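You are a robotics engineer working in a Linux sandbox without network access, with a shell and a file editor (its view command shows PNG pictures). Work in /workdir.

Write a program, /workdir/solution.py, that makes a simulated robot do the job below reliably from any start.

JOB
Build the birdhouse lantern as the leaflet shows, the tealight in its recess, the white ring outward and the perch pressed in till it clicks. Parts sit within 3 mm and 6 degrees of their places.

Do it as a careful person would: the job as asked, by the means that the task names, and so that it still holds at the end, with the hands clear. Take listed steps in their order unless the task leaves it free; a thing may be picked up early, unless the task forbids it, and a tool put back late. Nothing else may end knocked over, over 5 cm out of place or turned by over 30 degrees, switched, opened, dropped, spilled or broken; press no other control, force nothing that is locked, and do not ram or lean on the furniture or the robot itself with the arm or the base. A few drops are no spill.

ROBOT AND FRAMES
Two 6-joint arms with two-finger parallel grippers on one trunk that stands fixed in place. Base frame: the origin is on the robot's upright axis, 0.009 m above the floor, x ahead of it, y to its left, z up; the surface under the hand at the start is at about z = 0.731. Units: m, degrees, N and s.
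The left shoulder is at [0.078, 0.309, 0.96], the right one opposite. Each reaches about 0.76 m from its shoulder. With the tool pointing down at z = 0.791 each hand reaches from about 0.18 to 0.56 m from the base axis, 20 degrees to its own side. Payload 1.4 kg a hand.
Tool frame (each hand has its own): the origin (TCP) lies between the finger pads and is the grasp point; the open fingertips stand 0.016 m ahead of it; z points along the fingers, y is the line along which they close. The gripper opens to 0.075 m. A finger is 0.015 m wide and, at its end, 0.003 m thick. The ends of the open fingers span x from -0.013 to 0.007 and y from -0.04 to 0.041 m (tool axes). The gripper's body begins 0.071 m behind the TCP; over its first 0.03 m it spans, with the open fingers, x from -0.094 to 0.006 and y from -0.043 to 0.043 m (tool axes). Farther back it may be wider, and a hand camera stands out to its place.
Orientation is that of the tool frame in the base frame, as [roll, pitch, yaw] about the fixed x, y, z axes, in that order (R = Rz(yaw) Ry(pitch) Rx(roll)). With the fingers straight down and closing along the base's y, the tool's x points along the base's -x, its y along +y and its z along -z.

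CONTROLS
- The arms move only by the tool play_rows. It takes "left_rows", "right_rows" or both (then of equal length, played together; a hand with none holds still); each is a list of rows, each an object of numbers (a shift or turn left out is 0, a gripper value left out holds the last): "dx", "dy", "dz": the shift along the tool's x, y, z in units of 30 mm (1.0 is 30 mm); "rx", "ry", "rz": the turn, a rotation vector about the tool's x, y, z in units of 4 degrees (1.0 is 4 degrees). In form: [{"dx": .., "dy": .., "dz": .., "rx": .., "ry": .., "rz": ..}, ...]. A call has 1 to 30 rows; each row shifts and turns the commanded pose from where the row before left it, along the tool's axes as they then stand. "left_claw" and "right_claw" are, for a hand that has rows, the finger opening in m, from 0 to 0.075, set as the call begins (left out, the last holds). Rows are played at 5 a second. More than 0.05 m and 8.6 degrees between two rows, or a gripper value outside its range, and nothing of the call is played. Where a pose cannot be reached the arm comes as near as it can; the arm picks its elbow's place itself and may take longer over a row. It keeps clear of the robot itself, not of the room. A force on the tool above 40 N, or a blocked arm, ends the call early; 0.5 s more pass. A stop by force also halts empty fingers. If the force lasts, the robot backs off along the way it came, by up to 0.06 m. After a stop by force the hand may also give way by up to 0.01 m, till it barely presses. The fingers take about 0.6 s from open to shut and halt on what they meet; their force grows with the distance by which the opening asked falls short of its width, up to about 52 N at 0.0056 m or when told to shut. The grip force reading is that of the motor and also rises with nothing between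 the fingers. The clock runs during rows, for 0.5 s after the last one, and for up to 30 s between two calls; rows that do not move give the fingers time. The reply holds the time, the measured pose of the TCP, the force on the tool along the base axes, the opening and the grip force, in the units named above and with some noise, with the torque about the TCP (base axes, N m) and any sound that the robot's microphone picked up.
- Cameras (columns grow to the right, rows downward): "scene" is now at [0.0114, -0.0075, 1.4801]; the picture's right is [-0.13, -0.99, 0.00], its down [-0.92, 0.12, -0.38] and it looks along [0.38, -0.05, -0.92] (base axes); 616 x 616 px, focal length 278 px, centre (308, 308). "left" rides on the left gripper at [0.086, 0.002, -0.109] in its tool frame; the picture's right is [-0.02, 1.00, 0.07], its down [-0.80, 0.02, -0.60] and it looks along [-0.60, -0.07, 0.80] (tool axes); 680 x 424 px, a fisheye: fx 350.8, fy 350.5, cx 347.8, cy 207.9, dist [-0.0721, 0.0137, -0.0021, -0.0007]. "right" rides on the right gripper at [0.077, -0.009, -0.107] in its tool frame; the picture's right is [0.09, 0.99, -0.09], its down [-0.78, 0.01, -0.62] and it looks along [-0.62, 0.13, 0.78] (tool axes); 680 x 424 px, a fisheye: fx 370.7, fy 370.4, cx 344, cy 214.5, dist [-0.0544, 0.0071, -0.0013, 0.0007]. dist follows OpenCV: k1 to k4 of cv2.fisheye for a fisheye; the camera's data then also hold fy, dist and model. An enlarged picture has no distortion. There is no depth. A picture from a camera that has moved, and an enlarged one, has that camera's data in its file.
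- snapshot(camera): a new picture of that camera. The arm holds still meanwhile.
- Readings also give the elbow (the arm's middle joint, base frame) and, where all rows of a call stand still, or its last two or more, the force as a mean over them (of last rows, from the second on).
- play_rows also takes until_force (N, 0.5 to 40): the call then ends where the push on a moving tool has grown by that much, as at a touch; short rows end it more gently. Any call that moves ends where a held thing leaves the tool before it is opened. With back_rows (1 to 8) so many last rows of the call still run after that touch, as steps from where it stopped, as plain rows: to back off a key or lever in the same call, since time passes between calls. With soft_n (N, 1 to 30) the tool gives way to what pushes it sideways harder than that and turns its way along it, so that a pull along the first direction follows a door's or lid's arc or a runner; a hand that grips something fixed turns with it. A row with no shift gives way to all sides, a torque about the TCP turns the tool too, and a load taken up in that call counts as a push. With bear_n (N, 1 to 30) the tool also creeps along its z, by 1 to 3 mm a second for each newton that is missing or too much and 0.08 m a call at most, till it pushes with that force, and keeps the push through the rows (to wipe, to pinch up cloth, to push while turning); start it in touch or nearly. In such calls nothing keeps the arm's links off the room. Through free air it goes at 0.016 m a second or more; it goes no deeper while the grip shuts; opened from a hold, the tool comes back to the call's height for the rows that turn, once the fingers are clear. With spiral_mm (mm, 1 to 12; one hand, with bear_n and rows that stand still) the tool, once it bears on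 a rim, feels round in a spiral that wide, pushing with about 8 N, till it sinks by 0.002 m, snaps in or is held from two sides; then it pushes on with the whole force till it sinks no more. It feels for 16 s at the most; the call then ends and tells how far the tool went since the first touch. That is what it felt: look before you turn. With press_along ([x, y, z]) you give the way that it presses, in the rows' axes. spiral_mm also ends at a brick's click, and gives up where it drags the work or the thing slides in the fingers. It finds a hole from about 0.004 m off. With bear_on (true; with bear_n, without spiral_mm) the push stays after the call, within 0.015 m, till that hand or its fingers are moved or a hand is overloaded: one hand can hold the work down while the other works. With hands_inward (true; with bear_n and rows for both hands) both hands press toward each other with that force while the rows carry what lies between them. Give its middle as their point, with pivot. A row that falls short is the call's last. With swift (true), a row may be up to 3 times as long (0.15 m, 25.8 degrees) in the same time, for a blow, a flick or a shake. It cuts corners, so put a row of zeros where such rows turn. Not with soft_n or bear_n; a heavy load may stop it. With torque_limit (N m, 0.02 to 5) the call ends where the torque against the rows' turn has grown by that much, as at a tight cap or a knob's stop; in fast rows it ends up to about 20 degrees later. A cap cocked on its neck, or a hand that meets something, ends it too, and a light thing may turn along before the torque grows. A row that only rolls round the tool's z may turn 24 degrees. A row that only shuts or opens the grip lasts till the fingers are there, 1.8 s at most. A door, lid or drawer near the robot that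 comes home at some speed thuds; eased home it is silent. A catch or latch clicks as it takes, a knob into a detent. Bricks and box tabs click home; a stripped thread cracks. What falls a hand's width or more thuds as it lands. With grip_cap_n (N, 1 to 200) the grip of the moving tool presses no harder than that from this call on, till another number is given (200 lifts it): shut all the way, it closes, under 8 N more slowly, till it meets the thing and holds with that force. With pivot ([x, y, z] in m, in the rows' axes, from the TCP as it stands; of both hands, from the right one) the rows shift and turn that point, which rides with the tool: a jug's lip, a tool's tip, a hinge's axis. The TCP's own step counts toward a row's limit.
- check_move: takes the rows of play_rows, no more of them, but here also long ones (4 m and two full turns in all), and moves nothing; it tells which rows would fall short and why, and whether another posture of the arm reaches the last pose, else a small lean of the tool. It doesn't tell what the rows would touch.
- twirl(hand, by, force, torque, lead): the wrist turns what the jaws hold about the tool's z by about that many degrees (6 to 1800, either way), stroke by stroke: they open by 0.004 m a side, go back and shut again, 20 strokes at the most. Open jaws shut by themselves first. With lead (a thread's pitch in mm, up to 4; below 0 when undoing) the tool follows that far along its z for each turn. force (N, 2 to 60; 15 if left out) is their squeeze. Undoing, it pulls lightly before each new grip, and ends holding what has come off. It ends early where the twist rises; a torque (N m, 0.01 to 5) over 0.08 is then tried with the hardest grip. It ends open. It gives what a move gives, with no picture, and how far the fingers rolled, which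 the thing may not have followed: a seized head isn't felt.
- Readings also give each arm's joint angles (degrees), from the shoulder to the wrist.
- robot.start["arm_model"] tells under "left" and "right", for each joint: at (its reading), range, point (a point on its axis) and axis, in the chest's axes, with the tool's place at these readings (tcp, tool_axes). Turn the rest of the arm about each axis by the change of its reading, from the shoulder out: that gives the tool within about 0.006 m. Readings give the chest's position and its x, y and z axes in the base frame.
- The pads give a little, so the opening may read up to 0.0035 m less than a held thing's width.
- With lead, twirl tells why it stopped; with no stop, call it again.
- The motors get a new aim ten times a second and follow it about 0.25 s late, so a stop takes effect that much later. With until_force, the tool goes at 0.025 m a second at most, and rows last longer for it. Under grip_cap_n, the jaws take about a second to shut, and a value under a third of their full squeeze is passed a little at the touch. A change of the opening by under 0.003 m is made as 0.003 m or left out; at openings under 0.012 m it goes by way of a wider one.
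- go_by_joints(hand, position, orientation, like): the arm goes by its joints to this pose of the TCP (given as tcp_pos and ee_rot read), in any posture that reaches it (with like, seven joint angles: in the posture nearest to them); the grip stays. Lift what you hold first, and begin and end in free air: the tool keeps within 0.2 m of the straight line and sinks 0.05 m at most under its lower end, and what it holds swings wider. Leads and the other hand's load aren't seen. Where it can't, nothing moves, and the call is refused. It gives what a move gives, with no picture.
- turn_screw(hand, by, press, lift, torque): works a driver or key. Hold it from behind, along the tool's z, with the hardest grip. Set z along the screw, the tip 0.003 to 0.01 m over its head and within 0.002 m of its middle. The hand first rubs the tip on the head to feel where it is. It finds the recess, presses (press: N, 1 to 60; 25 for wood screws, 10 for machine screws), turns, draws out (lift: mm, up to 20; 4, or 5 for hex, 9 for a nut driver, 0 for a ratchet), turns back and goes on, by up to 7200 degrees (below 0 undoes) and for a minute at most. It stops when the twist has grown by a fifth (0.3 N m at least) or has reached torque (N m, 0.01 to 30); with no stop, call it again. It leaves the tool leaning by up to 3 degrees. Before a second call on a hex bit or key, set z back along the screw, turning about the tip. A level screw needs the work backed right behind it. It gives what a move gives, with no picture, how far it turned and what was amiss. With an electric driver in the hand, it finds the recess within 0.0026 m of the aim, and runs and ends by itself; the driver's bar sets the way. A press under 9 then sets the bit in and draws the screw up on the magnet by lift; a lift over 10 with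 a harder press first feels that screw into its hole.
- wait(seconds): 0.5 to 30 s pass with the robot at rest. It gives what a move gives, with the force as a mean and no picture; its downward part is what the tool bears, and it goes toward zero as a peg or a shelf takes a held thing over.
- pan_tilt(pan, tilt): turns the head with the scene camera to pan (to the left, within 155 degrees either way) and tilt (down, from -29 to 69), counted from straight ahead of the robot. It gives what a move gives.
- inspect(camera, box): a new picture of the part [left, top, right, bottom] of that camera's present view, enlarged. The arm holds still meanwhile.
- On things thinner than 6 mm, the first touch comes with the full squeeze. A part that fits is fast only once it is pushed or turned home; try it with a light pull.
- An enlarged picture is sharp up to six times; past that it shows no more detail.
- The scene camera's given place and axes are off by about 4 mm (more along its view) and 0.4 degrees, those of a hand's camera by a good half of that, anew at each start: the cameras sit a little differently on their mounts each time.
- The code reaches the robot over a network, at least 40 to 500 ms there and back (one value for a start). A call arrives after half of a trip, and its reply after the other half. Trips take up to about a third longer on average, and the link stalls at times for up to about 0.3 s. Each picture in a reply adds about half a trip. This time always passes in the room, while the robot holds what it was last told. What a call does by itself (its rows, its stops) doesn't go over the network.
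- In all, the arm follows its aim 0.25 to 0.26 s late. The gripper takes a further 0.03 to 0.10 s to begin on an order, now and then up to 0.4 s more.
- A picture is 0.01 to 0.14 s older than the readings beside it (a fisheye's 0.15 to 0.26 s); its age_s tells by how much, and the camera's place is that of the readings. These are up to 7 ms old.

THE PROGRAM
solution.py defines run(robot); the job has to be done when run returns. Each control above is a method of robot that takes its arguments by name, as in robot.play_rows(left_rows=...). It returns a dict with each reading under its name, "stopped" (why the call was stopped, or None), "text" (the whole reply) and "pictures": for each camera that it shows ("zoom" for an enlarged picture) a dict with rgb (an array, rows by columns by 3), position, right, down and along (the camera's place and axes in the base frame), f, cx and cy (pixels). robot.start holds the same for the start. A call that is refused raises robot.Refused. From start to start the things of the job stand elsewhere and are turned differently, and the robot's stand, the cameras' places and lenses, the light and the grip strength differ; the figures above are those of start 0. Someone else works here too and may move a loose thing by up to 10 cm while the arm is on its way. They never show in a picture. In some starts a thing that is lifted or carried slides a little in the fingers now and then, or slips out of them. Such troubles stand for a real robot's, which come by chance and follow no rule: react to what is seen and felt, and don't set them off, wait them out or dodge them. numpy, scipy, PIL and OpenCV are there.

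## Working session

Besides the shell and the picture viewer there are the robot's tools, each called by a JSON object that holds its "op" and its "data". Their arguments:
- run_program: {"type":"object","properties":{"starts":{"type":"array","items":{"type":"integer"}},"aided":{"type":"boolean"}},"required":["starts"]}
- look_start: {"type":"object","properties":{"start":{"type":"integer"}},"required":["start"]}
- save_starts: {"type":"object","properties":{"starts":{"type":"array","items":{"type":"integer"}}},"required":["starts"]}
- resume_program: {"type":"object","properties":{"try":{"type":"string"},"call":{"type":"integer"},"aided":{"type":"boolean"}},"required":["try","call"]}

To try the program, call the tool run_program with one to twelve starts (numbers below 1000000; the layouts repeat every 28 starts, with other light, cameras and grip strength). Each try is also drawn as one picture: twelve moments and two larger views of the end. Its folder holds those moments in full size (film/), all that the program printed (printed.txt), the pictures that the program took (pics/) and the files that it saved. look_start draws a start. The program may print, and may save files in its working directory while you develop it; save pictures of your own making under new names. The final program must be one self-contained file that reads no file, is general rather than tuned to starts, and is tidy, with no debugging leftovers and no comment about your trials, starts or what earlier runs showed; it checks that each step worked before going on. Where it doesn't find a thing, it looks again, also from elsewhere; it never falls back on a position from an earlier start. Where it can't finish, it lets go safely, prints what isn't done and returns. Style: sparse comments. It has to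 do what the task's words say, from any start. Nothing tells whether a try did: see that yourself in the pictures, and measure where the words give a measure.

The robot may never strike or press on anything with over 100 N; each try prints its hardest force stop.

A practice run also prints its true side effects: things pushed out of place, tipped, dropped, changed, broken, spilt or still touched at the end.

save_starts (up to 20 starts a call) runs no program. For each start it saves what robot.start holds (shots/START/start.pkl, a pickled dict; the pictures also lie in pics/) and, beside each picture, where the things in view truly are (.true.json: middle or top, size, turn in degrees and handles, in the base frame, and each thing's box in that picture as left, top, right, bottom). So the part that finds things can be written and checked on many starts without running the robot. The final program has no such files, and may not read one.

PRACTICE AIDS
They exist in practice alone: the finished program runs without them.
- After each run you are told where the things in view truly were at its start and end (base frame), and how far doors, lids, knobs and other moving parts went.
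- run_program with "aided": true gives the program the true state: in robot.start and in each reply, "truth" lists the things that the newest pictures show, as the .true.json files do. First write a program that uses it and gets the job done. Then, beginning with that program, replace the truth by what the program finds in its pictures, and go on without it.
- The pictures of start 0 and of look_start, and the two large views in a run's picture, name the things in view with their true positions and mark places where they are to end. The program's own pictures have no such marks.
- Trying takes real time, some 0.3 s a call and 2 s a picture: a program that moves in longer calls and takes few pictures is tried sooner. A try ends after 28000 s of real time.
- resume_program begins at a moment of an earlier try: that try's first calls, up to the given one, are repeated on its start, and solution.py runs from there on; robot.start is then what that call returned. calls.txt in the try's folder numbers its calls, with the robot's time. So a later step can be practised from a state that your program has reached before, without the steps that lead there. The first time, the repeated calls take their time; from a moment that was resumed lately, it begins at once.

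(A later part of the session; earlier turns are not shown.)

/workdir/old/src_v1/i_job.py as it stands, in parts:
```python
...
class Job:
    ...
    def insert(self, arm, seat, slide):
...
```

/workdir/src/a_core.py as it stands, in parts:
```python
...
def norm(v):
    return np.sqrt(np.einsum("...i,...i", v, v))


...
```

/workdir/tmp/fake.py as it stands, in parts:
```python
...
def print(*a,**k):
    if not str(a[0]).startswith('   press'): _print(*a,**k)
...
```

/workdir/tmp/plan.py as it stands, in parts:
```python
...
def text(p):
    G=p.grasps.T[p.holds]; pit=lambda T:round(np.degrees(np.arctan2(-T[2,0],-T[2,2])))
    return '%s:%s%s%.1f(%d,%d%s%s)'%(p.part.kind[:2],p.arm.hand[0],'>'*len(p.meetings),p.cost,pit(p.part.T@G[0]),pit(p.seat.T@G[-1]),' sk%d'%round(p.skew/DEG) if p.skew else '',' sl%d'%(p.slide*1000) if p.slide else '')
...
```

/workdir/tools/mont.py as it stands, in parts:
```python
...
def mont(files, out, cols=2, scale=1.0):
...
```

{"op": "run_program", "data": {"starts": [600,601,602,603,604,605]}}

```text
start 600: the program ran to its end; ended at 895 s after 776 calls; force stops 0; side effects: none; picture: runs/076_start600/film.png
truly, at the start (base frame, m): birdhouse floor middle [0.486, 0.113, 0.752], turned -82.0 degrees; corner post middle [0.264, 0.255, 0.792], turned 97.0 degrees; corner post middle [0.327, 0.263, 0.792], turned 2.0 degrees; corner post middle [0.271, 0.198, 0.792], turned -78.0 degrees; corner post middle [0.334, 0.206, 0.792], turned -173.0 degrees; entrance wall middle [0.56, -0.082, 0.808], turned -73.0 degrees; low wall middle [0.501, -0.1, 0.787], turned 107.0 degrees; low wall middle [0.532, -0.203, 0.787], turned 107.0 degrees; gable wall middle [0.591, -0.185, 0.808], turned -73.0 degrees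; roof middle [0.461, 0.318, 0.78], turned -80.0 degrees; wooden bird middle [0.577, 0.251, 0.767], turned 11.0 degrees; battery tealight middle [0.283, 0.045, 0.762], turned -94.0 degrees; perch middle [0.371, 0.024, 0.751], turned -58.0 degrees; post rack middle [0.305, 0.183, 0.752], turned -83.0 degrees; napkin holder middle [0.425, -0.431, 0.758], turned -86.0 degrees; warp roller middle [0.258, 0.466, 0.76], turned 7.0 degrees
truly, at the end (base frame, m): birdhouse floor middle [0.49, 0.08, 0.752], turned -62.0 degrees; corner post middle [0.432, 0.104, 0.793], turned 120.0 degrees; corner post middle [0.503, 0.141, 0.792], turned 26.0 degrees; corner post middle [0.476, 0.019, 0.793], turned -152.0 degrees; corner post middle [0.548, 0.056, 0.792], turned -60.0 degrees; entrance wall middle [0.454, 0.06, 0.819], turned -62.0 degrees; low wall middle [0.467, 0.123, 0.798], turned -152.0 degrees; low wall middle [0.512, 0.037, 0.798], turned -153.0 degrees; gable wall middle [0.525, 0.098, 0.819], turned -62.0 degrees; roof middle [0.49, 0.08, 0.863], turned -62.0 degrees; wooden bird middle [0.488, 0.084, 0.912], turned -62.0 degrees; battery tealight middle [0.489, 0.081, 0.773], turned 68.0 degrees; perch middle [0.439, 0.052, 0.797], turned -62.0 degrees; warp roller middle [0.258, 0.466, 0.76], turned 7.0 degrees; bead cup middle [0.275, 0.639, 0.755], turned -82.0 degrees; thumb nut middle [0.262, 0.733, 0.752], turned -109.0 degrees
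The lantern is built.

start 601: the program ran to its end; ended at 918 s after 619 calls; force stops 0; side effects: none; picture: runs/076_start601/film.png
truly, at the start (base frame, m): birdhouse floor middle [0.39, 0.05, 0.742], turned 165.0 degrees; corner post middle [0.47, 0.344, 0.785], turned 6.0 degrees; corner post middle [0.537, 0.36, 0.785], turned 105.0 degrees; corner post middle [0.485, 0.283, 0.785], turned 5.0 degrees; corner post middle [0.551, 0.3, 0.785], turned -166.0 degrees; entrance wall middle [0.644, -0.154, 0.803], turned -83.0 degrees; low wall middle [0.565, -0.047, 0.78], turned 97.0 degrees; low wall middle [0.58, -0.162, 0.78], turned 97.0 degrees; gable wall middle [0.63, -0.039, 0.803], turned -83.0 degrees; roof middle [0.359, 0.338, 0.772], turned -89.0 degrees; wooden bird middle [0.628, 0.199, 0.758], turned 143.0 degrees; battery tealight middle [0.449, -0.187, 0.753], turned -21.0 degrees; perch middle [0.526, 0.059, 0.741], turned -91.0 degrees; napkin holder middle [0.509, -0.403, 0.746], turned -110.0 degrees; post rack middle [0.523, 0.271, 0.742], turned -76.0 degrees; warp roller middle [0.316, 0.523, 0.749], turned 8.0 degrees
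truly, at the end (base frame, m): birdhouse floor middle [0.39, 0.048, 0.742], turned 165.0 degrees; corner post middle [0.329, 0.02, 0.785], turned 167.0 degrees; corner post middle [0.452, 0.076, 0.785], turned -14.0 degrees; corner post middle [0.429, -0.008, 0.785], turned -108.0 degrees; corner post middle [0.352, 0.104, 0.785], turned 73.0 degrees; entrance wall middle [0.402, 0.089, 0.814], turned 165.0 degrees; low wall middle [0.441, 0.034, 0.791], turned 75.0 degrees; low wall middle [0.34, 0.062, 0.791], turned 75.0 degrees; gable wall middle [0.379, 0.006, 0.814], turned 165.0 degrees; roof middle [0.39, 0.047, 0.862], turned 165.0 degrees; wooden bird middle [0.395, 0.045, 0.914], turned 165.0 degrees; battery tealight middle [0.39, 0.048, 0.764], turned -90.0 degrees; perch middle [0.407, 0.108, 0.791], turned 165.0 degrees; warp roller middle [0.316, 0.523, 0.749], turned 8.0 degrees; bead cup middle [0.332, 0.644, 0.744], turned -110.0 degrees; warp roller middle [0.409, 0.534, 0.749], turned -12.0 degrees
Setback: the gable wall has shifted
The lantern is built.

start 602: the program ran to its end; ended at 960 s after 865 calls; force stops 0; side effects: none; picture: runs/076_start602/film.png
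truly, at the start (base frame, m): birdhouse floor middle [0.486, 0.117, 0.755], turned -166.0 degrees; corner post middle [0.57, 0.396, 0.796], turned 174.0 degrees; corner post middle [0.634, 0.387, 0.796], turned 172.0 degrees; corner post middle [0.562, 0.338, 0.796], turned -1.0 degrees; corner post middle [0.626, 0.329, 0.796], turned 172.0 degrees; entrance wall middle [0.499, -0.17, 0.812], turned -113.0 degrees; low wall middle [0.484, -0.045, 0.791], turned 67.0 degrees; low wall middle [0.442, -0.145, 0.791], turned 67.0 degrees; gable wall middle [0.542, -0.069, 0.812], turned -113.0 degrees; roof middle [0.443, 0.375, 0.784], turned -116.0 degrees; wooden bird middle [0.292, 0.086, 0.771], turned -91.0 degrees; battery tealight middle [0.351, 0.044, 0.765], turned -144.0 degrees; perch middle [0.326, -0.102, 0.754], turned -132.0 degrees; napkin holder middle [0.265, -0.351, 0.761], turned -104.0 degrees; bead handle middle [0.417, -0.478, 0.765], turned -7.0 degrees; bead handle middle [0.475, -0.333, 0.765], turned 9.0 degrees
truly, at the end (base frame, m): birdhouse floor middle [0.481, 0.119, 0.755], turned -167.0 degrees; corner post middle [0.52, 0.17, 0.796], turned 14.0 degrees; corner post middle [0.424, 0.148, 0.796], turned 102.0 degrees; corner post middle [0.442, 0.068, 0.796], turned -167.0 degrees; entrance wall middle [0.491, 0.079, 0.823], turned 13.0 degrees; low wall middle [0.528, 0.13, 0.802], turned 103.0 degrees; low wall middle [0.433, 0.108, 0.802], turned 103.0 degrees; gable wall middle [0.472, 0.159, 0.823], turned -167.0 degrees; roof middle [0.481, 0.12, 0.868], turned -167.0 degrees; wooden bird middle [0.477, 0.118, 0.917], turned 12.0 degrees; battery tealight middle [0.482, 0.119, 0.776], turned -140.0 degrees; perch middle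 [0.495, 0.061, 0.802], turned 12.0 degrees; napkin holder middle [0.265, -0.351, 0.761], turned -104.0 degrees; warp roller middle [0.397, 0.591, 0.763], turned -15.0 degrees; bead handle middle [0.417, -0.478, 0.765], turned -7.0 degrees
Setback: the entrance wall sticks
The lantern is built.

start 603: the program ran to its end; ended at 1194 s after 731 calls; force stops 0; side effects: none; picture: runs/076_start603/film.png
truly, at the start (base frame, m): birdhouse floor middle [0.501, -0.071, 0.752], turned -117.0 degrees; corner post middle [0.49, -0.222, 0.797], turned 46.0 degrees; corner post middle [0.534, -0.276, 0.797], turned -141.0 degrees; corner post middle [0.441, -0.263, 0.797], turned 39.0 degrees; corner post middle [0.485, -0.317, 0.797], turned 129.0 degrees; entrance wall middle [0.678, 0.018, 0.815], turned -121.0 degrees; low wall middle [0.681, 0.154, 0.792], turned 59.0 degrees; low wall middle [0.622, 0.051, 0.792], turned 59.0 degrees; gable wall middle [0.739, 0.119, 0.815], turned -121.0 degrees; roof middle [0.553, 0.17, 0.784], turned 60.0 degrees; wooden bird middle [0.324, -0.065, 0.77], turned -152.0 degrees; battery tealight middle [0.579, -0.169, 0.763], turned -142.0 degrees; perch middle [0.377, -0.203, 0.751], turned -118.0 degrees; post rack middle [0.447, -0.303, 0.752], turned -141.0 degrees; napkin holder middle [0.156, -0.411, 0.758], turned -129.0 degrees; bead handle middle [0.369, -0.513, 0.763], turned -27.0 degrees
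truly, at the end (base frame, m): birdhouse floor middle [0.506, -0.075, 0.752], turned -117.0 degrees; corner post middle [0.49, -0.007, 0.797], turned 66.0 degrees; corner post middle [0.521, -0.142, 0.797], turned -114.0 degrees; corner post middle [0.569, -0.047, 0.797], turned -29.0 degrees; corner post middle [0.442, -0.102, 0.797], turned 153.0 degrees; entrance wall middle [0.466, -0.054, 0.826], turned -117.0 degrees; low wall middle [0.482, -0.122, 0.803], turned -26.0 degrees; low wall middle [0.53, -0.027, 0.803], turned -27.0 degrees; gable wall middle [0.545, -0.094, 0.826], turned 63.0 degrees; roof middle [0.506, -0.074, 0.875], turned 63.0 degrees; wooden bird middle [0.508, -0.07, 0.929], turned -116.0 degrees; battery tealight middle [0.506, -0.074, 0.775], turned -80.0 degrees; perch middle [0.449, -0.046, 0.803], turned -117.0 degrees; napkin holder middle [0.156, -0.411, 0.758], turned -129.0 degrees; bead handle middle [0.27, -0.578, 0.763], turned -25.0 degrees; bead handle middle [0.369, -0.513, 0.763], turned -27.0 degrees
The lantern is built.

start 604: the program ran to its end; ended at 816 s after 644 calls; force stops 0; side effects: none; picture: runs/076_start604/film.png
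truly, at the start (base frame, m): birdhouse floor middle [0.41, 0.096, 0.74], turned -124.0 degrees; corner post middle [0.531, 0.403, 0.78], turned 99.0 degrees; corner post middle [0.592, 0.413, 0.78], turned 10.0 degrees; corner post middle [0.54, 0.347, 0.78], turned 99.0 degrees; corner post middle [0.602, 0.357, 0.78], turned -85.0 degrees; entrance wall middle [0.607, -0.04, 0.796], turned -90.0 degrees; low wall middle [0.547, -0.039, 0.775], turned 90.0 degrees; low wall middle [0.546, -0.146, 0.775], turned 90.0 degrees; gable wall middle [0.607, -0.146, 0.796], turned -90.0 degrees; roof middle [0.427, 0.268, 0.768], turned 170.0 degrees; wooden bird middle [0.363, -0.131, 0.756], turned -92.0 degrees; battery tealight middle [0.621, 0.1, 0.75], turned 40.0 degrees; perch middle [0.482, -0.132, 0.739], turned -49.0 degrees; warp roller middle [0.36, 0.471, 0.747], turned -23.0 degrees; warp roller middle [0.448, 0.556, 0.747], turned 15.0 degrees; bead cup middle [0.411, 0.714, 0.744], turned -129.0 degrees
truly, at the end (base frame, m): birdhouse floor middle [0.415, 0.093, 0.74], turned -126.0 degrees; corner post middle [0.411, 0.155, 0.78], turned 54.0 degrees; corner post middle [0.354, 0.078, 0.78], turned 141.0 degrees; entrance wall middle [0.383, 0.117, 0.806], turned -126.0 degrees; low wall middle [0.443, 0.131, 0.786], turned 144.0 degrees; low wall middle [0.386, 0.054, 0.786], turned -37.0 degrees; gable wall middle [0.447, 0.07, 0.806], turned -126.0 degrees; roof middle [0.416, 0.092, 0.85], turned -126.0 degrees; wooden bird middle [0.419, 0.096, 0.898], turned -127.0 degrees; battery tealight middle [0.415, 0.094, 0.761], turned 90.0 degrees; perch middle [0.369, 0.127, 0.786], turned -126.0 degrees; warp roller middle [0.36, 0.471, 0.747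], turned -23.0 degrees
Setback: the gable wall has shifted
The lantern is built.

start 605: the program ran to its end; ended at 923 s after 760 calls; force stops 0; side effects: none; picture: runs/076_start605/film.png
truly, at the start (base frame, m): birdhouse floor middle [0.374, -0.148, 0.741], turned -178.0 degrees; corner post middle [0.329, 0.142, 0.783], turned 68.0 degrees; corner post middle [0.39, 0.118, 0.783], turned -107.0 degrees; corner post middle [0.307, 0.087, 0.783], turned 165.0 degrees; corner post middle [0.368, 0.062, 0.783], turned 61.0 degrees; entrance wall middle [0.464, -0.442, 0.8], turned -110.0 degrees; low wall middle [0.442, -0.315, 0.778], turned 70.0 degrees; low wall middle [0.404, -0.42, 0.778], turned 70.0 degrees; gable wall middle [0.502, -0.337, 0.8], turned -110.0 degrees; roof middle [0.54, 0.065, 0.771], turned -68.0 degrees; wooden bird middle [0.215, -0.395, 0.757], turned 22.0 degrees; battery tealight middle [0.695, 0.127, 0.752], turned 35.0 degrees; perch middle [0.329, -0.332, 0.74], turned -71.0 degrees; warp roller middle [0.38, 0.323, 0.748], turned -5.0 degrees; bead cup middle [0.414, 0.498, 0.744], turned -105.0 degrees; warp roller middle [0.459, 0.307, 0.748], turned 4.0 degrees
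truly, at the end (base frame, m): birdhouse floor middle [0.375, -0.144, 0.741], turned -177.0 degrees; corner post middle [0.323, -0.104, 0.783], turned 91.0 degrees; corner post middle [0.423, -0.1, 0.783], turned 5.0 degrees; corner post middle [0.427, -0.183, 0.783], turned -89.0 degrees; corner post middle [0.327, -0.188, 0.783], turned -176.0 degrees; entrance wall middle [0.378, -0.185, 0.811], turned 3.0 degrees; low wall middle [0.325, -0.147, 0.789], turned 93.0 degrees; low wall middle [0.425, -0.142, 0.789], turned -87.0 degrees; gable wall middle [0.373, -0.102, 0.811], turned -177.0 degrees; roof middle [0.375, -0.143, 0.857], turned -177.0 degrees; wooden bird middle [0.371, -0.143, 0.907], turned 2.0 degrees; perch middle [0.378, -0.204, 0.789], turned 3.0 degrees; napkin holder middle [0.228, -0.613, 0.747], turned -99.0 degrees; bead cup middle [0.414, 0.498, 0.744], turned -105.0 degrees
Setback: the bird slipped out of the fingers
The lantern is built.
```

```bash
cd /workdir && ls runs/076_start605 runs/076_start605/film; cat > tmp/check.py <<'EOF'
"true end poses (mm, deg) relative to the floor; worst miss per part"
import numpy as np,sys
def check(name,text):
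    P=[(w[0],np.array(w[1:4],float),float(w[4])) for w in (t.split() for t in text.split(';'))]
    _,o,a=P[0]; c,s=np.cos(np.radians(a)),np.sin(np.radians(a)); R=np.array([[c,s,0],[-s,c,0],[0,0,1]])
    L=[(k,R@(p-o),y-a) for k,p,y in P[1:]]; d={k:(p,y) for k,p,y in L}
    sc=d['bird'][0][2]/167.0; f=np.sign(d['ent'][0][1]); w=lambda v,m:(v+m/2)%m-m/2; out=[]
    for k,p,y in L:
        sx,sy=np.sign(p[:2])
        n,ya={'post':((50*sx,42*sy,42.3),w(y-{(1,1):0,(-1,1):90,(-1,-1):180,(1,-1):270}[sx,sy],360)),'low':((50*sx,0,48.3),w(y-90,180)),'ent':((0,41.4*f,70.3),w(y-90-90*f,360)),
              'gab':((0,-42*f,70.3),w(y,180)),'roof':((0,0,116.6),w(y,180)),'bird':((4.2*f,0,167),w(y-90-90*f,360)),'tea':((0,0,21.7),0),'per':((0,60.3*f,48),w(y-90-90*f,360))}[k]
        out.append((np.linalg.norm(p-np.array(n)*sc),abs(ya),k))
    print(name,'scale %.3f worst %.1f mm (%s), %.0f deg (%s); listed:'%(sc,max(out)[0],max(out)[2],max(o[1] for o in out),max(out,key=lambda o:o[1])[2]),len(out),'of 12')
for l in open('/workdir/tmp/ends.txt'):
    if l.strip(): check(*l.split(':'))
EOF
cat > tmp/ends.txt <<'EOF'
600:flo 490 80 752 -62;post 432 104 793 120;post 503 141 792 26;post 476 19 793 -152;post 548 56 792 -60;ent 454 60 819 -62;low 467 123 798 -152;low 512 37 798 -153;gab 525 98 819 -62;roof 490 80 863 -62;bird 488 84 912 -62;tea 489 81 773 68;per 439 52 797 -62
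601:flo 390 48 742 165;post 329 20 785 167;post 452 76 785 -14;post 429 -8 785 -108;post 352 104 785 73;ent 402 89 814 165;low 441 34 791 75;low 340 62 791 75;gab 379 6 814 165;roof 390 47 862 165;bird 395 45 914 165;tea 390 48 764 -90;per 407 108 791 165
602:flo 481 119 755 -167;post 520 170 796 14;post 424 148 796 102;post 442 68 796 -167;ent 491 79 823 13;low 528 130 802 103;low 433 108 802 103;gab 472 159 823 -167;roof 481 120 868 -167;bird 477 118 917 12;tea 482 119 776 -140;per 495 61 802 12
603:flo 506 -75 752 -117;post 490 -7 797 66;post 521 -142 797 -114;post 569 -47 797 -29;post 442 -102 797 153;ent 466 -54 826 -117;low 482 -122 803 -26;low 530 -27 803 -27;gab 545 -94 826 63;roof 506 -74 875 63;bird 508 -70 929 -116;tea 506 -74 775 -80;per 449 -46 803 -117
604:flo 415 93 740 -126;post 411 155 780 54;post 354 78 780 141;ent 383 117 806 -126;low 443 131 786 144;low 386 54 786 -37;gab 447 70 806 -126;roof 416 92 850 -126;bird 419 96 898 -127;tea 415 94 761 90;per 369 127 786 -126
605:flo 375 -144 741 -177;post 323 -104 783 91;post 423 -100 783 5;post 427 -183 783 -89;post 327 -188 783 -176;ent 378 -185 811 3;low 325 -147 789 93;low 425 -142 789 -87;gab 373 -102 811 -177;roof 375 -143 857 -177;bird 371 -143 907 2;per 378 -204 789 3
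EOF
python3 tmp/check.py
```

```text
runs/076_start605:
calls.txt
film
film.png
pics
printed.txt
solution.py

runs/076_start605/film:
00_0s.png
01_57s.png
02_94s.png
03_126s.png
04_176s.png
05_229s.png
06_319s.png
07_405s.png
08_574s.png
09_709s.png
10_893s.png
11_923s.pngTraceback (most recent call last):
  File "/workdir/tmp/check.py", line 15, in <module>
    if l.strip(): check(*l.split(':'))
                  ~~~~~^^^^^^^^^^^^^^^
  File "/workdir/tmp/check.py", line 10, in check
    n,ya={'post':((50*sx,42*sy,42.3),w(y-{(1,1):0,(-1,1):90,(-1,-1):180,(1,-1):270}[sx,sy],360)),'low':((50*sx,0,48.3),w(y-90,180)),'ent':((0,41.4*f,70.3),w(y-90-90*f,360)),
                                         ~~~~~~~~~~~~~~~~~~~~~~~~~~~~~~~~~~~~~~~~~~^^^^^^^
KeyError: (np.float64(0.0), np.float64(0.0))
```

View /workdir/runs/076_start605/film.png

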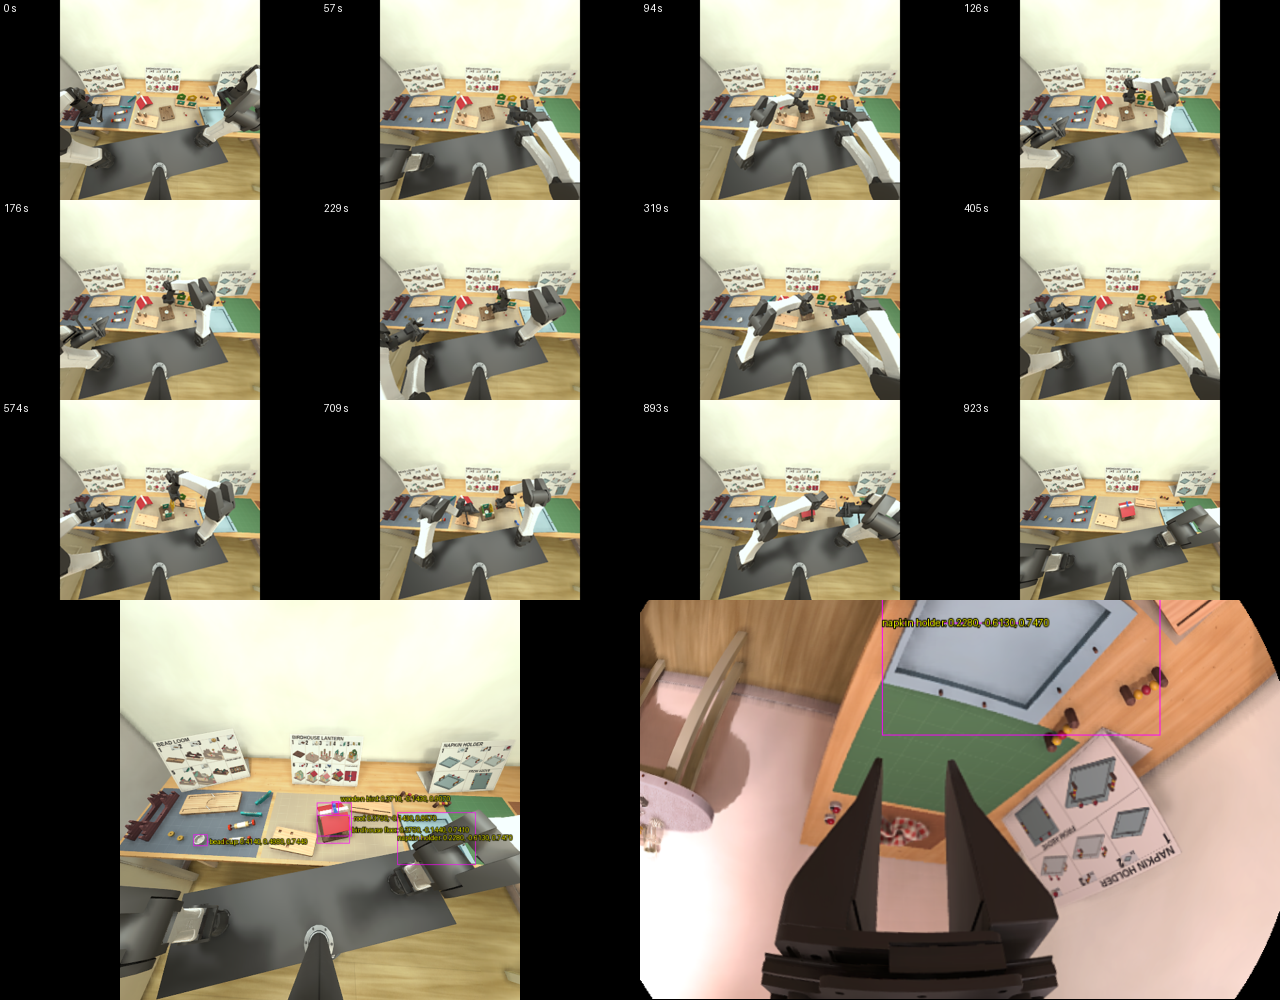

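```bash
cd /workdir && sed -i 's/sx,sy=np.sign(p\[:2\])/sx,sy=np.where(p[:2]<0,-1,1)/' tmp/check.py && python3 tmp/check.py; cat > tmp/last.py <<'EOF'
"for each run: the scene close-up before the roof goes on, and the last hand close-ups"
import sys,glob,json,cv2,numpy as np
sys.path.insert(0,'/workdir/tools'); from mont import mont
ims=[]
for d in sys.argv[1:]:
    d=sorted(glob.glob(f'/workdir/runs/*_start{d}'))[-1]
    F=sorted(glob.glob(d+'/pics/*_zoom.png'),key=lambda f:int(f.split('/')[-1].split('_')[0]))
    no=lambda f:int(f.split('/')[-1].split('_')[0]); scene=lambda f:json.load(open(f[:-3]+'json'))['position'][2]>1.4
    L=open(d+'/calls.txt').read().split('\n'); both=[int(l.split()[0].strip(':.')) for l in L if 'left_rows' in l and 'right_rows' in l]
    c=both[-1] if both else None
    if c is None: print(L[:3]); break
    pick=[[f for f in F if no(f)<c and scene(f)][-2],[f for f in F if scene(f)][-1],*F[-2:]]
    for f in pick:
        im=cv2.resize(cv2.imread(f),(330,330),interpolation=cv2.INTER_AREA); cv2.putText(im,d[-3:],(4,16),0,0.55,(255,0,0),2); ims.append(im)
mont(ims,'/workdir/tmp/a.png',4)
EOF
head -5 runs/076_start605/calls.txt | cut -c1-200; python3 tmp/last.py 602 604 605
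```

```text
600 scale 0.958 worst 1.7 mm (ent), 2 deg (post); listed: 12 of 12
601 scale 1.030 worst 2.1 mm (bird), 3 deg (post); listed: 12 of 12
602 scale 0.970 worst 1.4 mm (per), 1 deg (post); listed: 11 of 12
603 scale 1.060 worst 1.5 mm (ent), 3 deg (post); listed: 12 of 12
604 scale 0.946 worst 1.7 mm (bird), 3 deg (post); listed: 10 of 12
605 scale 0.994 worst 1.2 mm (bird), 2 deg (post); listed: 11 of 12
1 3.2 s play_rows
2 6.4 s play_rows
3 6.5 s snapshot
4 6.6 s inspect
5 6.7 s inspect
['1 3.2 s play_rows', '2 6.4 s play_rows', '3 6.5 s snapshot']Traceback (most recent call last):
  File "/workdir/tmp/last.py", line 15, in <module>
    mont(ims,'/workdir/tmp/a.png',4)
    ~~~~^^^^^^^^^^^^^^^^^^^^^^^^^^^^
  File "/workdir/tools/mont.py", line 5, in mont
    h=max(i.shape[0] for i in ims); w=max(i.shape[1] for i in ims)
ValueError: max() iterable argument is empty
```

```bash
cd /workdir && cat > tmp/last.py <<'EOF'
"for each run: scene close-ups before and after the roof goes on, and the last hand close-ups"
import sys,glob,json,cv2,numpy as np
sys.path.insert(0,'/workdir/tools'); from mont import mont
ims=[]
def inside(f):
    h,s,v=cv2.split(cv2.cvtColor(cv2.imread(f)[::8,::8],cv2.COLOR_BGR2HSV)); return min(((h>62)&(h<95)&(s>70)).mean(),((h>35)&(h<60)&(s>100)).mean(),((s<60)&(v>150)).mean()*2,((h<6)&(s>140)).mean()*15)
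for d in sys.argv[1:]:
    d=sorted(glob.glob(f'/workdir/runs/*_start{d}'))[-1]
    F=sorted(glob.glob(d+'/pics/*_zoom.png'),key=lambda f:int(f.split('/')[-1].split('_')[0]))
    S=[f for f in F if json.load(open(f[:-3]+'json'))['position'][2]>1.4 and json.load(open(f[:-3]+'json'))['f']>1500]
    for f in [max(S[len(S)//2:],key=inside),S[-1],*[f for f in F if json.load(open(f[:-3]+'json'))['position'][2]<1.4][-2:]]:
        im=cv2.resize(cv2.imread(f),(330,330),interpolation=cv2.INTER_AREA); cv2.putText(im,d[-3:],(4,16),0,0.55,(255,0,0),2); ims.append(im)
mont(ims,'/workdir/tmp/a.png',4)
EOF
python3 tmp/last.py 602 604 605
```

```text
(no output)
```

View /workdir/tmp/a.png

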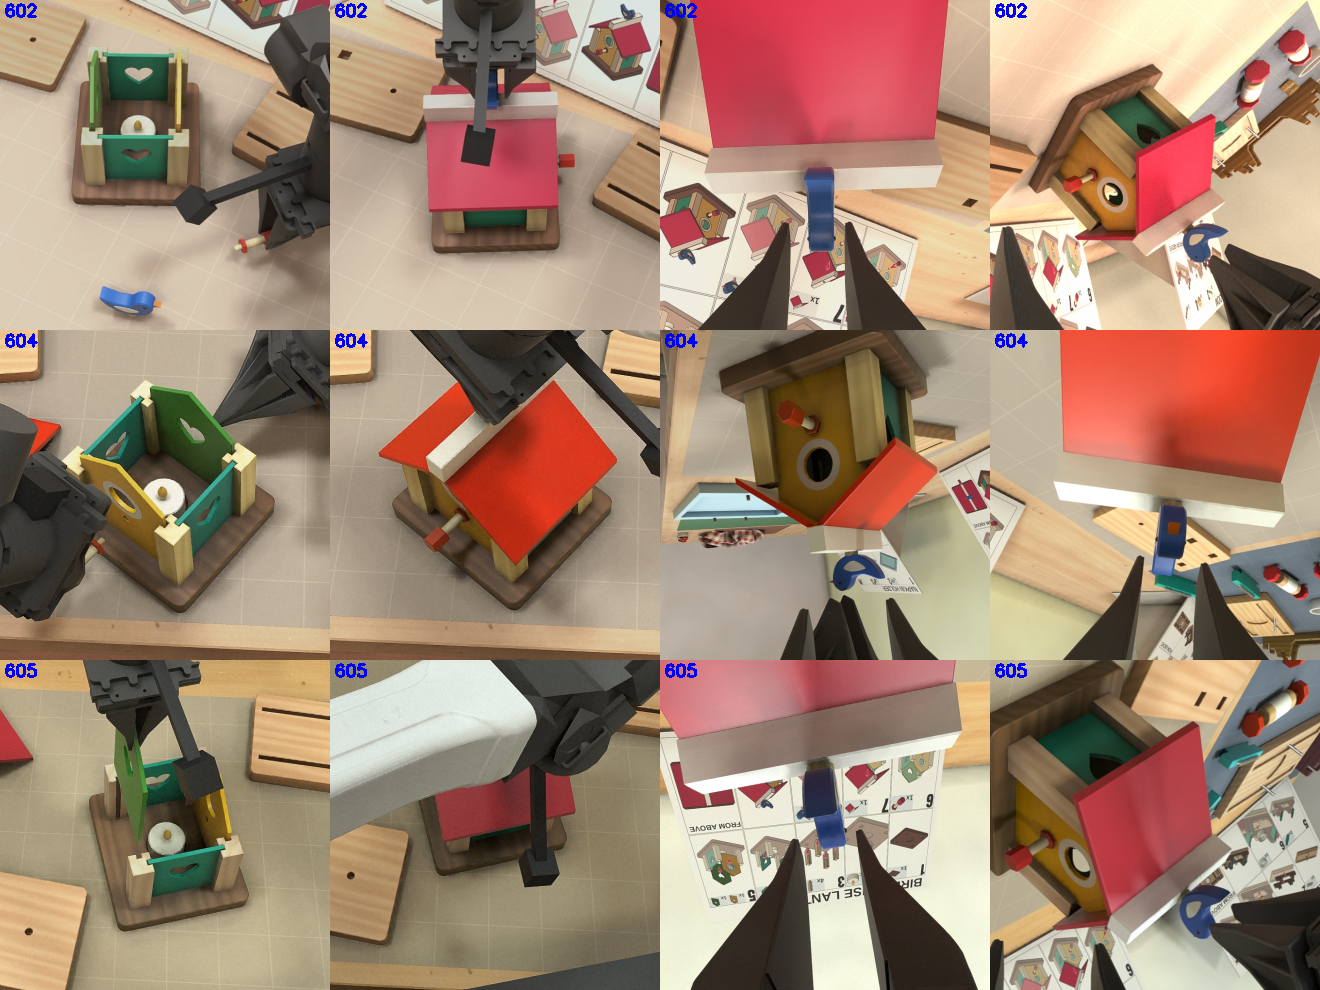

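```bash
cd /workdir && md5sum solution.py runs/076_start600/solution.py; ls runs | tail -3
```

```text
b271d4808b4d5e2891810e63d6471f77  solution.py
b271d4808b4d5e2891810e63d6471f77  runs/076_start600/solution.py
076_start603
076_start604
076_start605
```

{"op": "run_program", "data": {"starts": [606,607,608,609,610,611]}}

```text
start 606: the program ran to its end; ended at 1062 s after 848 calls; force stops 0; side effects: none; picture: runs/077_start606/film.png
truly, at the start (base frame, m): birdhouse floor middle [0.523, -0.062, 0.741], turned 152.0 degrees; corner post middle [0.419, -0.338, 0.785], turned 57.0 degrees; corner post middle [0.367, -0.294, 0.785], turned 148.0 degrees; corner post middle [0.459, -0.291, 0.785], turned 137.0 degrees; corner post middle [0.407, -0.247, 0.785], turned -32.0 degrees; entrance wall middle [0.698, 0.16, 0.802], turned 64.0 degrees; low wall middle [0.707, 0.027, 0.779], turned -116.0 degrees; low wall middle [0.758, 0.131, 0.779], turned -116.0 degrees; gable wall middle [0.647, 0.056, 0.802], turned 64.0 degrees; roof middle [0.548, 0.181, 0.772], turned 52.0 degrees; wooden bird middle [0.35, 0.027, 0.758], turned -25.0 degrees; battery tealight middle [0.308, -0.167, 0.752], turned -88.0 degrees; perch middle [0.386, -0.068, 0.74], turned -100.0 degrees; post rack middle [0.447, -0.253, 0.741], turned 49.0 degrees; bead handle middle [0.344, -0.444, 0.751], turned -30.0 degrees; napkin holder middle [0.131, -0.411, 0.747], turned -128.0 degrees
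truly, at the end (base frame, m): birdhouse floor middle [0.526, -0.06, 0.741], turned 152.0 degrees; corner post middle [0.5, 0.003, 0.785], turned 61.0 degrees; corner post middle [0.46, -0.074, 0.785], turned 154.0 degrees; corner post middle [0.552, -0.122, 0.785], turned -118.0 degrees; corner post middle [0.592, -0.045, 0.785], turned -26.0 degrees; entrance wall middle [0.506, -0.098, 0.813], turned -28.0 degrees; low wall middle [0.48, -0.035, 0.791], turned -117.0 degrees; low wall middle [0.572, -0.084, 0.791], turned 63.0 degrees; gable wall middle [0.546, -0.021, 0.813], turned -28.0 degrees; roof middle [0.526, -0.06, 0.861], turned 153.0 degrees; wooden bird middle [0.522, -0.058, 0.913], turned -27.0 degrees; battery tealight middle [0.526, -0.061, 0.763], turned 22.0 degrees; perch middle [0.497, -0.115, 0.79], turned -28.0 degrees; napkin holder middle [0.131, -0.411, 0.747], turned -128.0 degrees; bead handle middle [0.308, -0.549, 0.751], turned -46.0 degrees; bead handle middle [0.344, -0.444, 0.751], turned -30.0 degrees
The lantern is built.

start 607: the program ran to its end; ended at 99 s after 27 calls; force stops 0; side effects: none; picture: runs/077_start607/film.png
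truly, at the start (base frame, m): birdhouse floor middle [0.273, 0.034, 0.742], turned -177.0 degrees; corner post middle [0.419, 0.256, 0.783], turned -89.0 degrees; corner post middle [0.483, 0.247, 0.783], turned -1.0 degrees; corner post middle [0.411, 0.197, 0.783], turned 178.0 degrees; corner post middle [0.476, 0.189, 0.783], turned 173.0 degrees; entrance wall middle [0.556, -0.139, 0.8], turned -103.0 degrees; low wall middle [0.494, -0.125, 0.778], turned 77.0 degrees; low wall middle [0.47, -0.233, 0.778], turned 77.0 degrees; gable wall middle [0.531, -0.247, 0.8], turned -103.0 degrees; roof middle [0.262, 0.231, 0.771], turned 88.0 degrees; wooden bird middle [0.399, -0.235, 0.758], turned 10.0 degrees; battery tealight middle [0.447, -0.017, 0.752], turned 122.0 degrees; perch middle [0.386, -0.096, 0.741], turned -98.0 degrees; napkin holder middle [0.366, -0.484, 0.748], turned -85.0 degrees; warp roller middle [0.202, 0.441, 0.749], turned 13.0 degrees; warp roller middle [0.296, 0.397, 0.749], turned -17.0 degrees
truly, at the end (base frame, m): birdhouse floor middle [0.273, 0.034, 0.742], turned -177.0 degrees; corner post middle [0.419, 0.256, 0.783], turned -89.0 degrees; corner post middle [0.483, 0.247, 0.783], turned -1.0 degrees; corner post middle [0.411, 0.197, 0.783], turned 178.0 degrees; corner post middle [0.476, 0.189, 0.783], turned 173.0 degrees; entrance wall middle [0.556, -0.139, 0.8], turned -103.0 degrees; low wall middle [0.494, -0.125, 0.778], turned 77.0 degrees; low wall middle [0.47, -0.233, 0.778], turned 77.0 degrees; gable wall middle [0.531, -0.247, 0.8], turned -103.0 degrees; roof middle [0.262, 0.231, 0.771], turned 88.0 degrees; wooden bird middle [0.399, -0.235, 0.758], turned 10.0 degrees; battery tealight middle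 [0.447, -0.017, 0.752], turned 122.0 degrees; perch middle [0.386, -0.096, 0.741], turned -98.0 degrees; bead cup middle [0.153, 0.621, 0.744], turned -38.0 degrees; warp roller middle [0.202, 0.441, 0.749], turned 13.0 degrees; thumb nut middle [0.231, 0.676, 0.741], turned -125.0 degrees
Giving up: the floor is not in sight
Not in place: tealight, post, low wall, entrance wall, gable wall, perch, roof, bird

start 608: the program ran to its end; ended at 1029 s after 735 calls; force stops 0; side effects: none; picture: runs/077_start608/film.png
truly, at the start (base frame, m): birdhouse floor middle [0.534, -0.088, 0.749], turned 159.0 degrees; corner post middle [0.553, 0.215, 0.793], turned 78.0 degrees; corner post middle [0.62, 0.2, 0.793], turned 168.0 degrees; corner post middle [0.54, 0.154, 0.793], turned 78.0 degrees; corner post middle [0.607, 0.139, 0.793], turned 168.0 degrees; entrance wall middle [0.541, -0.245, 0.811], turned -102.0 degrees; low wall middle [0.475, -0.231, 0.788], turned 78.0 degrees; low wall middle [0.452, -0.346, 0.788], turned 78.0 degrees; gable wall middle [0.517, -0.359, 0.811], turned -102.0 degrees; roof middle [0.386, 0.125, 0.78], turned 17.0 degrees; wooden bird middle [0.69, 0.114, 0.766], turned -27.0 degrees; battery tealight middle [0.404, -0.022, 0.76], turned -38.0 degrees; perch middle [0.378, -0.079, 0.748], turned -90.0 degrees; bead cup middle [0.389, 0.489, 0.753], turned -55.0 degrees; warp roller middle [0.367, 0.333, 0.756], turned -11.0 degrees; warp roller middle [0.483, 0.348, 0.756], turned -29.0 degrees
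truly, at the end (base frame, m): birdhouse floor middle [0.538, -0.085, 0.749], turned 160.0 degrees; corner post middle [0.504, -0.026, 0.793], turned 68.0 degrees; corner post middle [0.602, -0.062, 0.793], turned -17.0 degrees; corner post middle [0.474, -0.109, 0.794], turned 162.0 degrees; entrance wall middle [0.524, -0.127, 0.822], turned -20.0 degrees; low wall middle [0.489, -0.067, 0.799], turned 70.0 degrees; low wall middle [0.587, -0.103, 0.799], turned 71.0 degrees; gable wall middle [0.552, -0.045, 0.822], turned -20.0 degrees; roof middle [0.538, -0.086, 0.871], turned -19.0 degrees; wooden bird middle [0.533, -0.084, 0.923], turned -20.0 degrees; battery tealight middle [0.539, -0.085, 0.772], turned -14.0 degrees; perch middle [0.517, -0.145, 0.799], turned -20.0 degrees; napkin holder middle [0.291, -0.579, 0.754], turned -84.0 degrees; bead cup middle [0.389, 0.489, 0.753], turned -55.0 degrees; warp roller middle [0.367, 0.333, 0.756], turned -11.0 degrees
Setback: the post rack is not where it was
Setback: the gable wall has shifted
The lantern is built.

start 609: the program ran to its end; ended at 1094 s after 826 calls; force stops 0; side effects: none; picture: runs/077_start609/film.png
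truly, at the start (base frame, m): birdhouse floor middle [0.519, -0.077, 0.741], turned -134.0 degrees; corner post middle [0.716, 0.142, 0.781], turned 146.0 degrees; corner post middle [0.77, 0.108, 0.781], turned -33.0 degrees; corner post middle [0.685, 0.094, 0.781], turned 57.0 degrees; corner post middle [0.738, 0.059, 0.781], turned 141.0 degrees; entrance wall middle [0.42, -0.344, 0.797], turned -124.0 degrees; low wall middle [0.429, -0.221, 0.776], turned 56.0 degrees; low wall middle [0.369, -0.31, 0.776], turned 56.0 degrees; gable wall middle [0.48, -0.255, 0.797], turned -124.0 degrees; roof middle [0.498, 0.142, 0.769], turned 151.0 degrees; wooden bird middle [0.39, -0.011, 0.757], turned 56.0 degrees; battery tealight middle [0.35, -0.08, 0.751], turned -62.0 degrees; perch middle [0.308, -0.233, 0.74], turned -83.0 degrees; wall rack middle [0.426, -0.283, 0.742], turned -124.0 degrees; leaflet middle [0.71, -0.324, 0.875], turned -122.0 degrees; napkin holder middle [0.162, -0.456, 0.747], turned -123.0 degrees
truly, at the end (base frame, m): birdhouse floor middle [0.522, -0.08, 0.741], turned -134.0 degrees; corner post middle [0.46, -0.087, 0.782], turned 134.0 degrees; corner post middle [0.584, -0.074, 0.781], turned -46.0 degrees; corner post middle [0.526, -0.018, 0.782], turned 48.0 degrees; corner post middle [0.518, -0.143, 0.781], turned -134.0 degrees; entrance wall middle [0.493, -0.052, 0.808], turned -134.0 degrees; low wall middle [0.489, -0.115, 0.787], turned -44.0 degrees; low wall middle [0.556, -0.045, 0.787], turned 136.0 degrees; gable wall middle [0.55, -0.108, 0.808], turned -134.0 degrees; roof middle [0.522, -0.081, 0.852], turned 46.0 degrees; wooden bird middle [0.525, -0.078, 0.901], turned -136.0 degrees; battery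 tealight middle [0.523, -0.08, 0.762], turned -24.0 degrees; perch middle [0.48, -0.04, 0.787], turned -134.0 degrees; napkin holder middle [0.162, -0.456, 0.747], turned -123.0 degrees; bead handle middle [0.304, -0.664, 0.751], turned -43.0 degrees; bead handle middle [0.403, -0.55, 0.751], turned -39.0 degrees
Setback: the perch is not where it was
The lantern is built.

start 610: the program ran to its end; ended at 1320 s after 779 calls; force stops 0; side effects: none; picture: runs/077_start610/film.png
truly, at the start (base frame, m): birdhouse floor middle [0.427, 0.008, 0.75], turned 3.0 degrees; corner post middle [0.483, 0.328, 0.789], turned 105.0 degrees; corner post middle [0.542, 0.343, 0.789], turned 104.0 degrees; corner post middle [0.498, 0.274, 0.789], turned -84.0 degrees; corner post middle [0.557, 0.29, 0.789], turned 11.0 degrees; entrance wall middle [0.62, -0.136, 0.805], turned -82.0 degrees; low wall middle [0.561, -0.144, 0.784], turned 98.0 degrees; low wall middle [0.576, -0.247, 0.784], turned 98.0 degrees; gable wall middle [0.635, -0.239, 0.805], turned -82.0 degrees; roof middle [0.368, 0.216, 0.778], turned 44.0 degrees; wooden bird middle [0.389, -0.241, 0.765], turned -15.0 degrees; battery tealight middle [0.742, 0.388, 0.76], turned -110.0 degrees; perch middle [0.541, -0.055, 0.749], turned -82.0 degrees; warp roller middle [0.247, 0.441, 0.759], turned 3.0 degrees; warp roller middle [0.358, 0.445, 0.759], turned 25.0 degrees; bead cup middle [0.256, 0.621, 0.753], turned -121.0 degrees
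truly, at the end (base frame, m): birdhouse floor middle [0.396, 0.031, 0.75], turned -17.0 degrees; corner post middle [0.363, 0.082, 0.789], turned 71.0 degrees; corner post middle [0.452, 0.054, 0.789], turned -17.0 degrees; entrance wall middle [0.408, 0.068, 0.815], turned 163.0 degrees; low wall middle [0.351, 0.044, 0.795], turned 72.0 degrees; low wall middle [0.441, 0.016, 0.795], turned 73.0 degrees; gable wall middle [0.385, -0.006, 0.815], turned 163.0 degrees; roof middle [0.397, 0.031, 0.858], turned -18.0 degrees; wooden bird middle [0.401, 0.029, 0.905], turned 162.0 degrees; battery tealight middle [0.396, 0.031, 0.77], turned 140.0 degrees; perch middle [0.413, 0.084, 0.795], turned 163.0 degrees; warp roller middle [0.247, 0.441, 0.759], turned 3.0 degrees; bead cup middle [0.256, 0.621, 0.753], turned -121.0 degrees; thumb nut middle [0.254, 0.713, 0.75], turned -100.0 degrees; warp roller middle [0.358, 0.445, 0.759], turned 25.0 degrees; thumb nut middle [0.256, 0.78, 0.75], turned -80.0 degrees
Setback: the perch is not where it was
The lantern is built.

start 611: the program ran to its end; ended at 861 s after 746 calls; force stops 0; side effects: none; picture: runs/077_start611/film.png
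truly, at the start (base frame, m): birdhouse floor middle [0.482, 0.036, 0.749], turned -118.0 degrees; corner post middle [0.406, 0.171, 0.791], turned -3.0 degrees; corner post middle [0.341, 0.177, 0.791], turned -5.0 degrees; corner post middle [0.411, 0.231, 0.791], turned -95.0 degrees; corner post middle [0.346, 0.236, 0.791], turned -5.0 degrees; entrance wall middle [0.527, -0.136, 0.807], turned -95.0 degrees; low wall middle [0.464, -0.13, 0.786], turned 85.0 degrees; low wall middle [0.454, -0.241, 0.786], turned 84.0 degrees; gable wall middle [0.516, -0.247, 0.807], turned -95.0 degrees; roof middle [0.547, 0.219, 0.778], turned -86.0 degrees; wooden bird middle [0.318, 0.056, 0.765], turned 165.0 degrees; battery tealight middle [0.237, -0.077, 0.759], turned -61.0 degrees; perch middle [0.38, -0.151, 0.748], turned -99.0 degrees; post rack middle [0.38, 0.253, 0.749], turned 85.0 degrees; wall rack middle [0.492, -0.189, 0.751], turned -95.0 degrees; warp roller middle [0.34, 0.444, 0.756], turned -29.0 degrees
truly, at the end (base frame, m): birdhouse floor middle [0.489, 0.032, 0.749], turned -117.0 degrees; corner post middle [0.475, 0.095, 0.791], turned 64.0 degrees; corner post middle [0.503, -0.032, 0.791], turned -115.0 degrees; corner post middle [0.549, 0.056, 0.791], turned -30.0 degrees; corner post middle [0.429, 0.007, 0.791], turned 150.0 degrees; entrance wall middle [0.452, 0.051, 0.818], turned -118.0 degrees; low wall middle [0.512, 0.076, 0.797], turned 153.0 degrees; low wall middle [0.466, -0.013, 0.797], turned -27.0 degrees; gable wall middle [0.526, 0.012, 0.818], turned -118.0 degrees; roof middle [0.49, 0.031, 0.864], turned -118.0 degrees; wooden bird middle [0.492, 0.035, 0.914], turned -119.0 degrees; battery tealight middle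 [0.489, 0.032, 0.77], turned 88.0 degrees; perch middle [0.436, 0.06, 0.796], turned -118.0 degrees; napkin holder middle [0.289, -0.449, 0.756], turned -101.0 degrees; warp roller middle [0.34, 0.444, 0.756], turned -29.0 degrees; bead cup middle [0.359, 0.61, 0.751], turned -50.0 degrees
The lantern is built.
```

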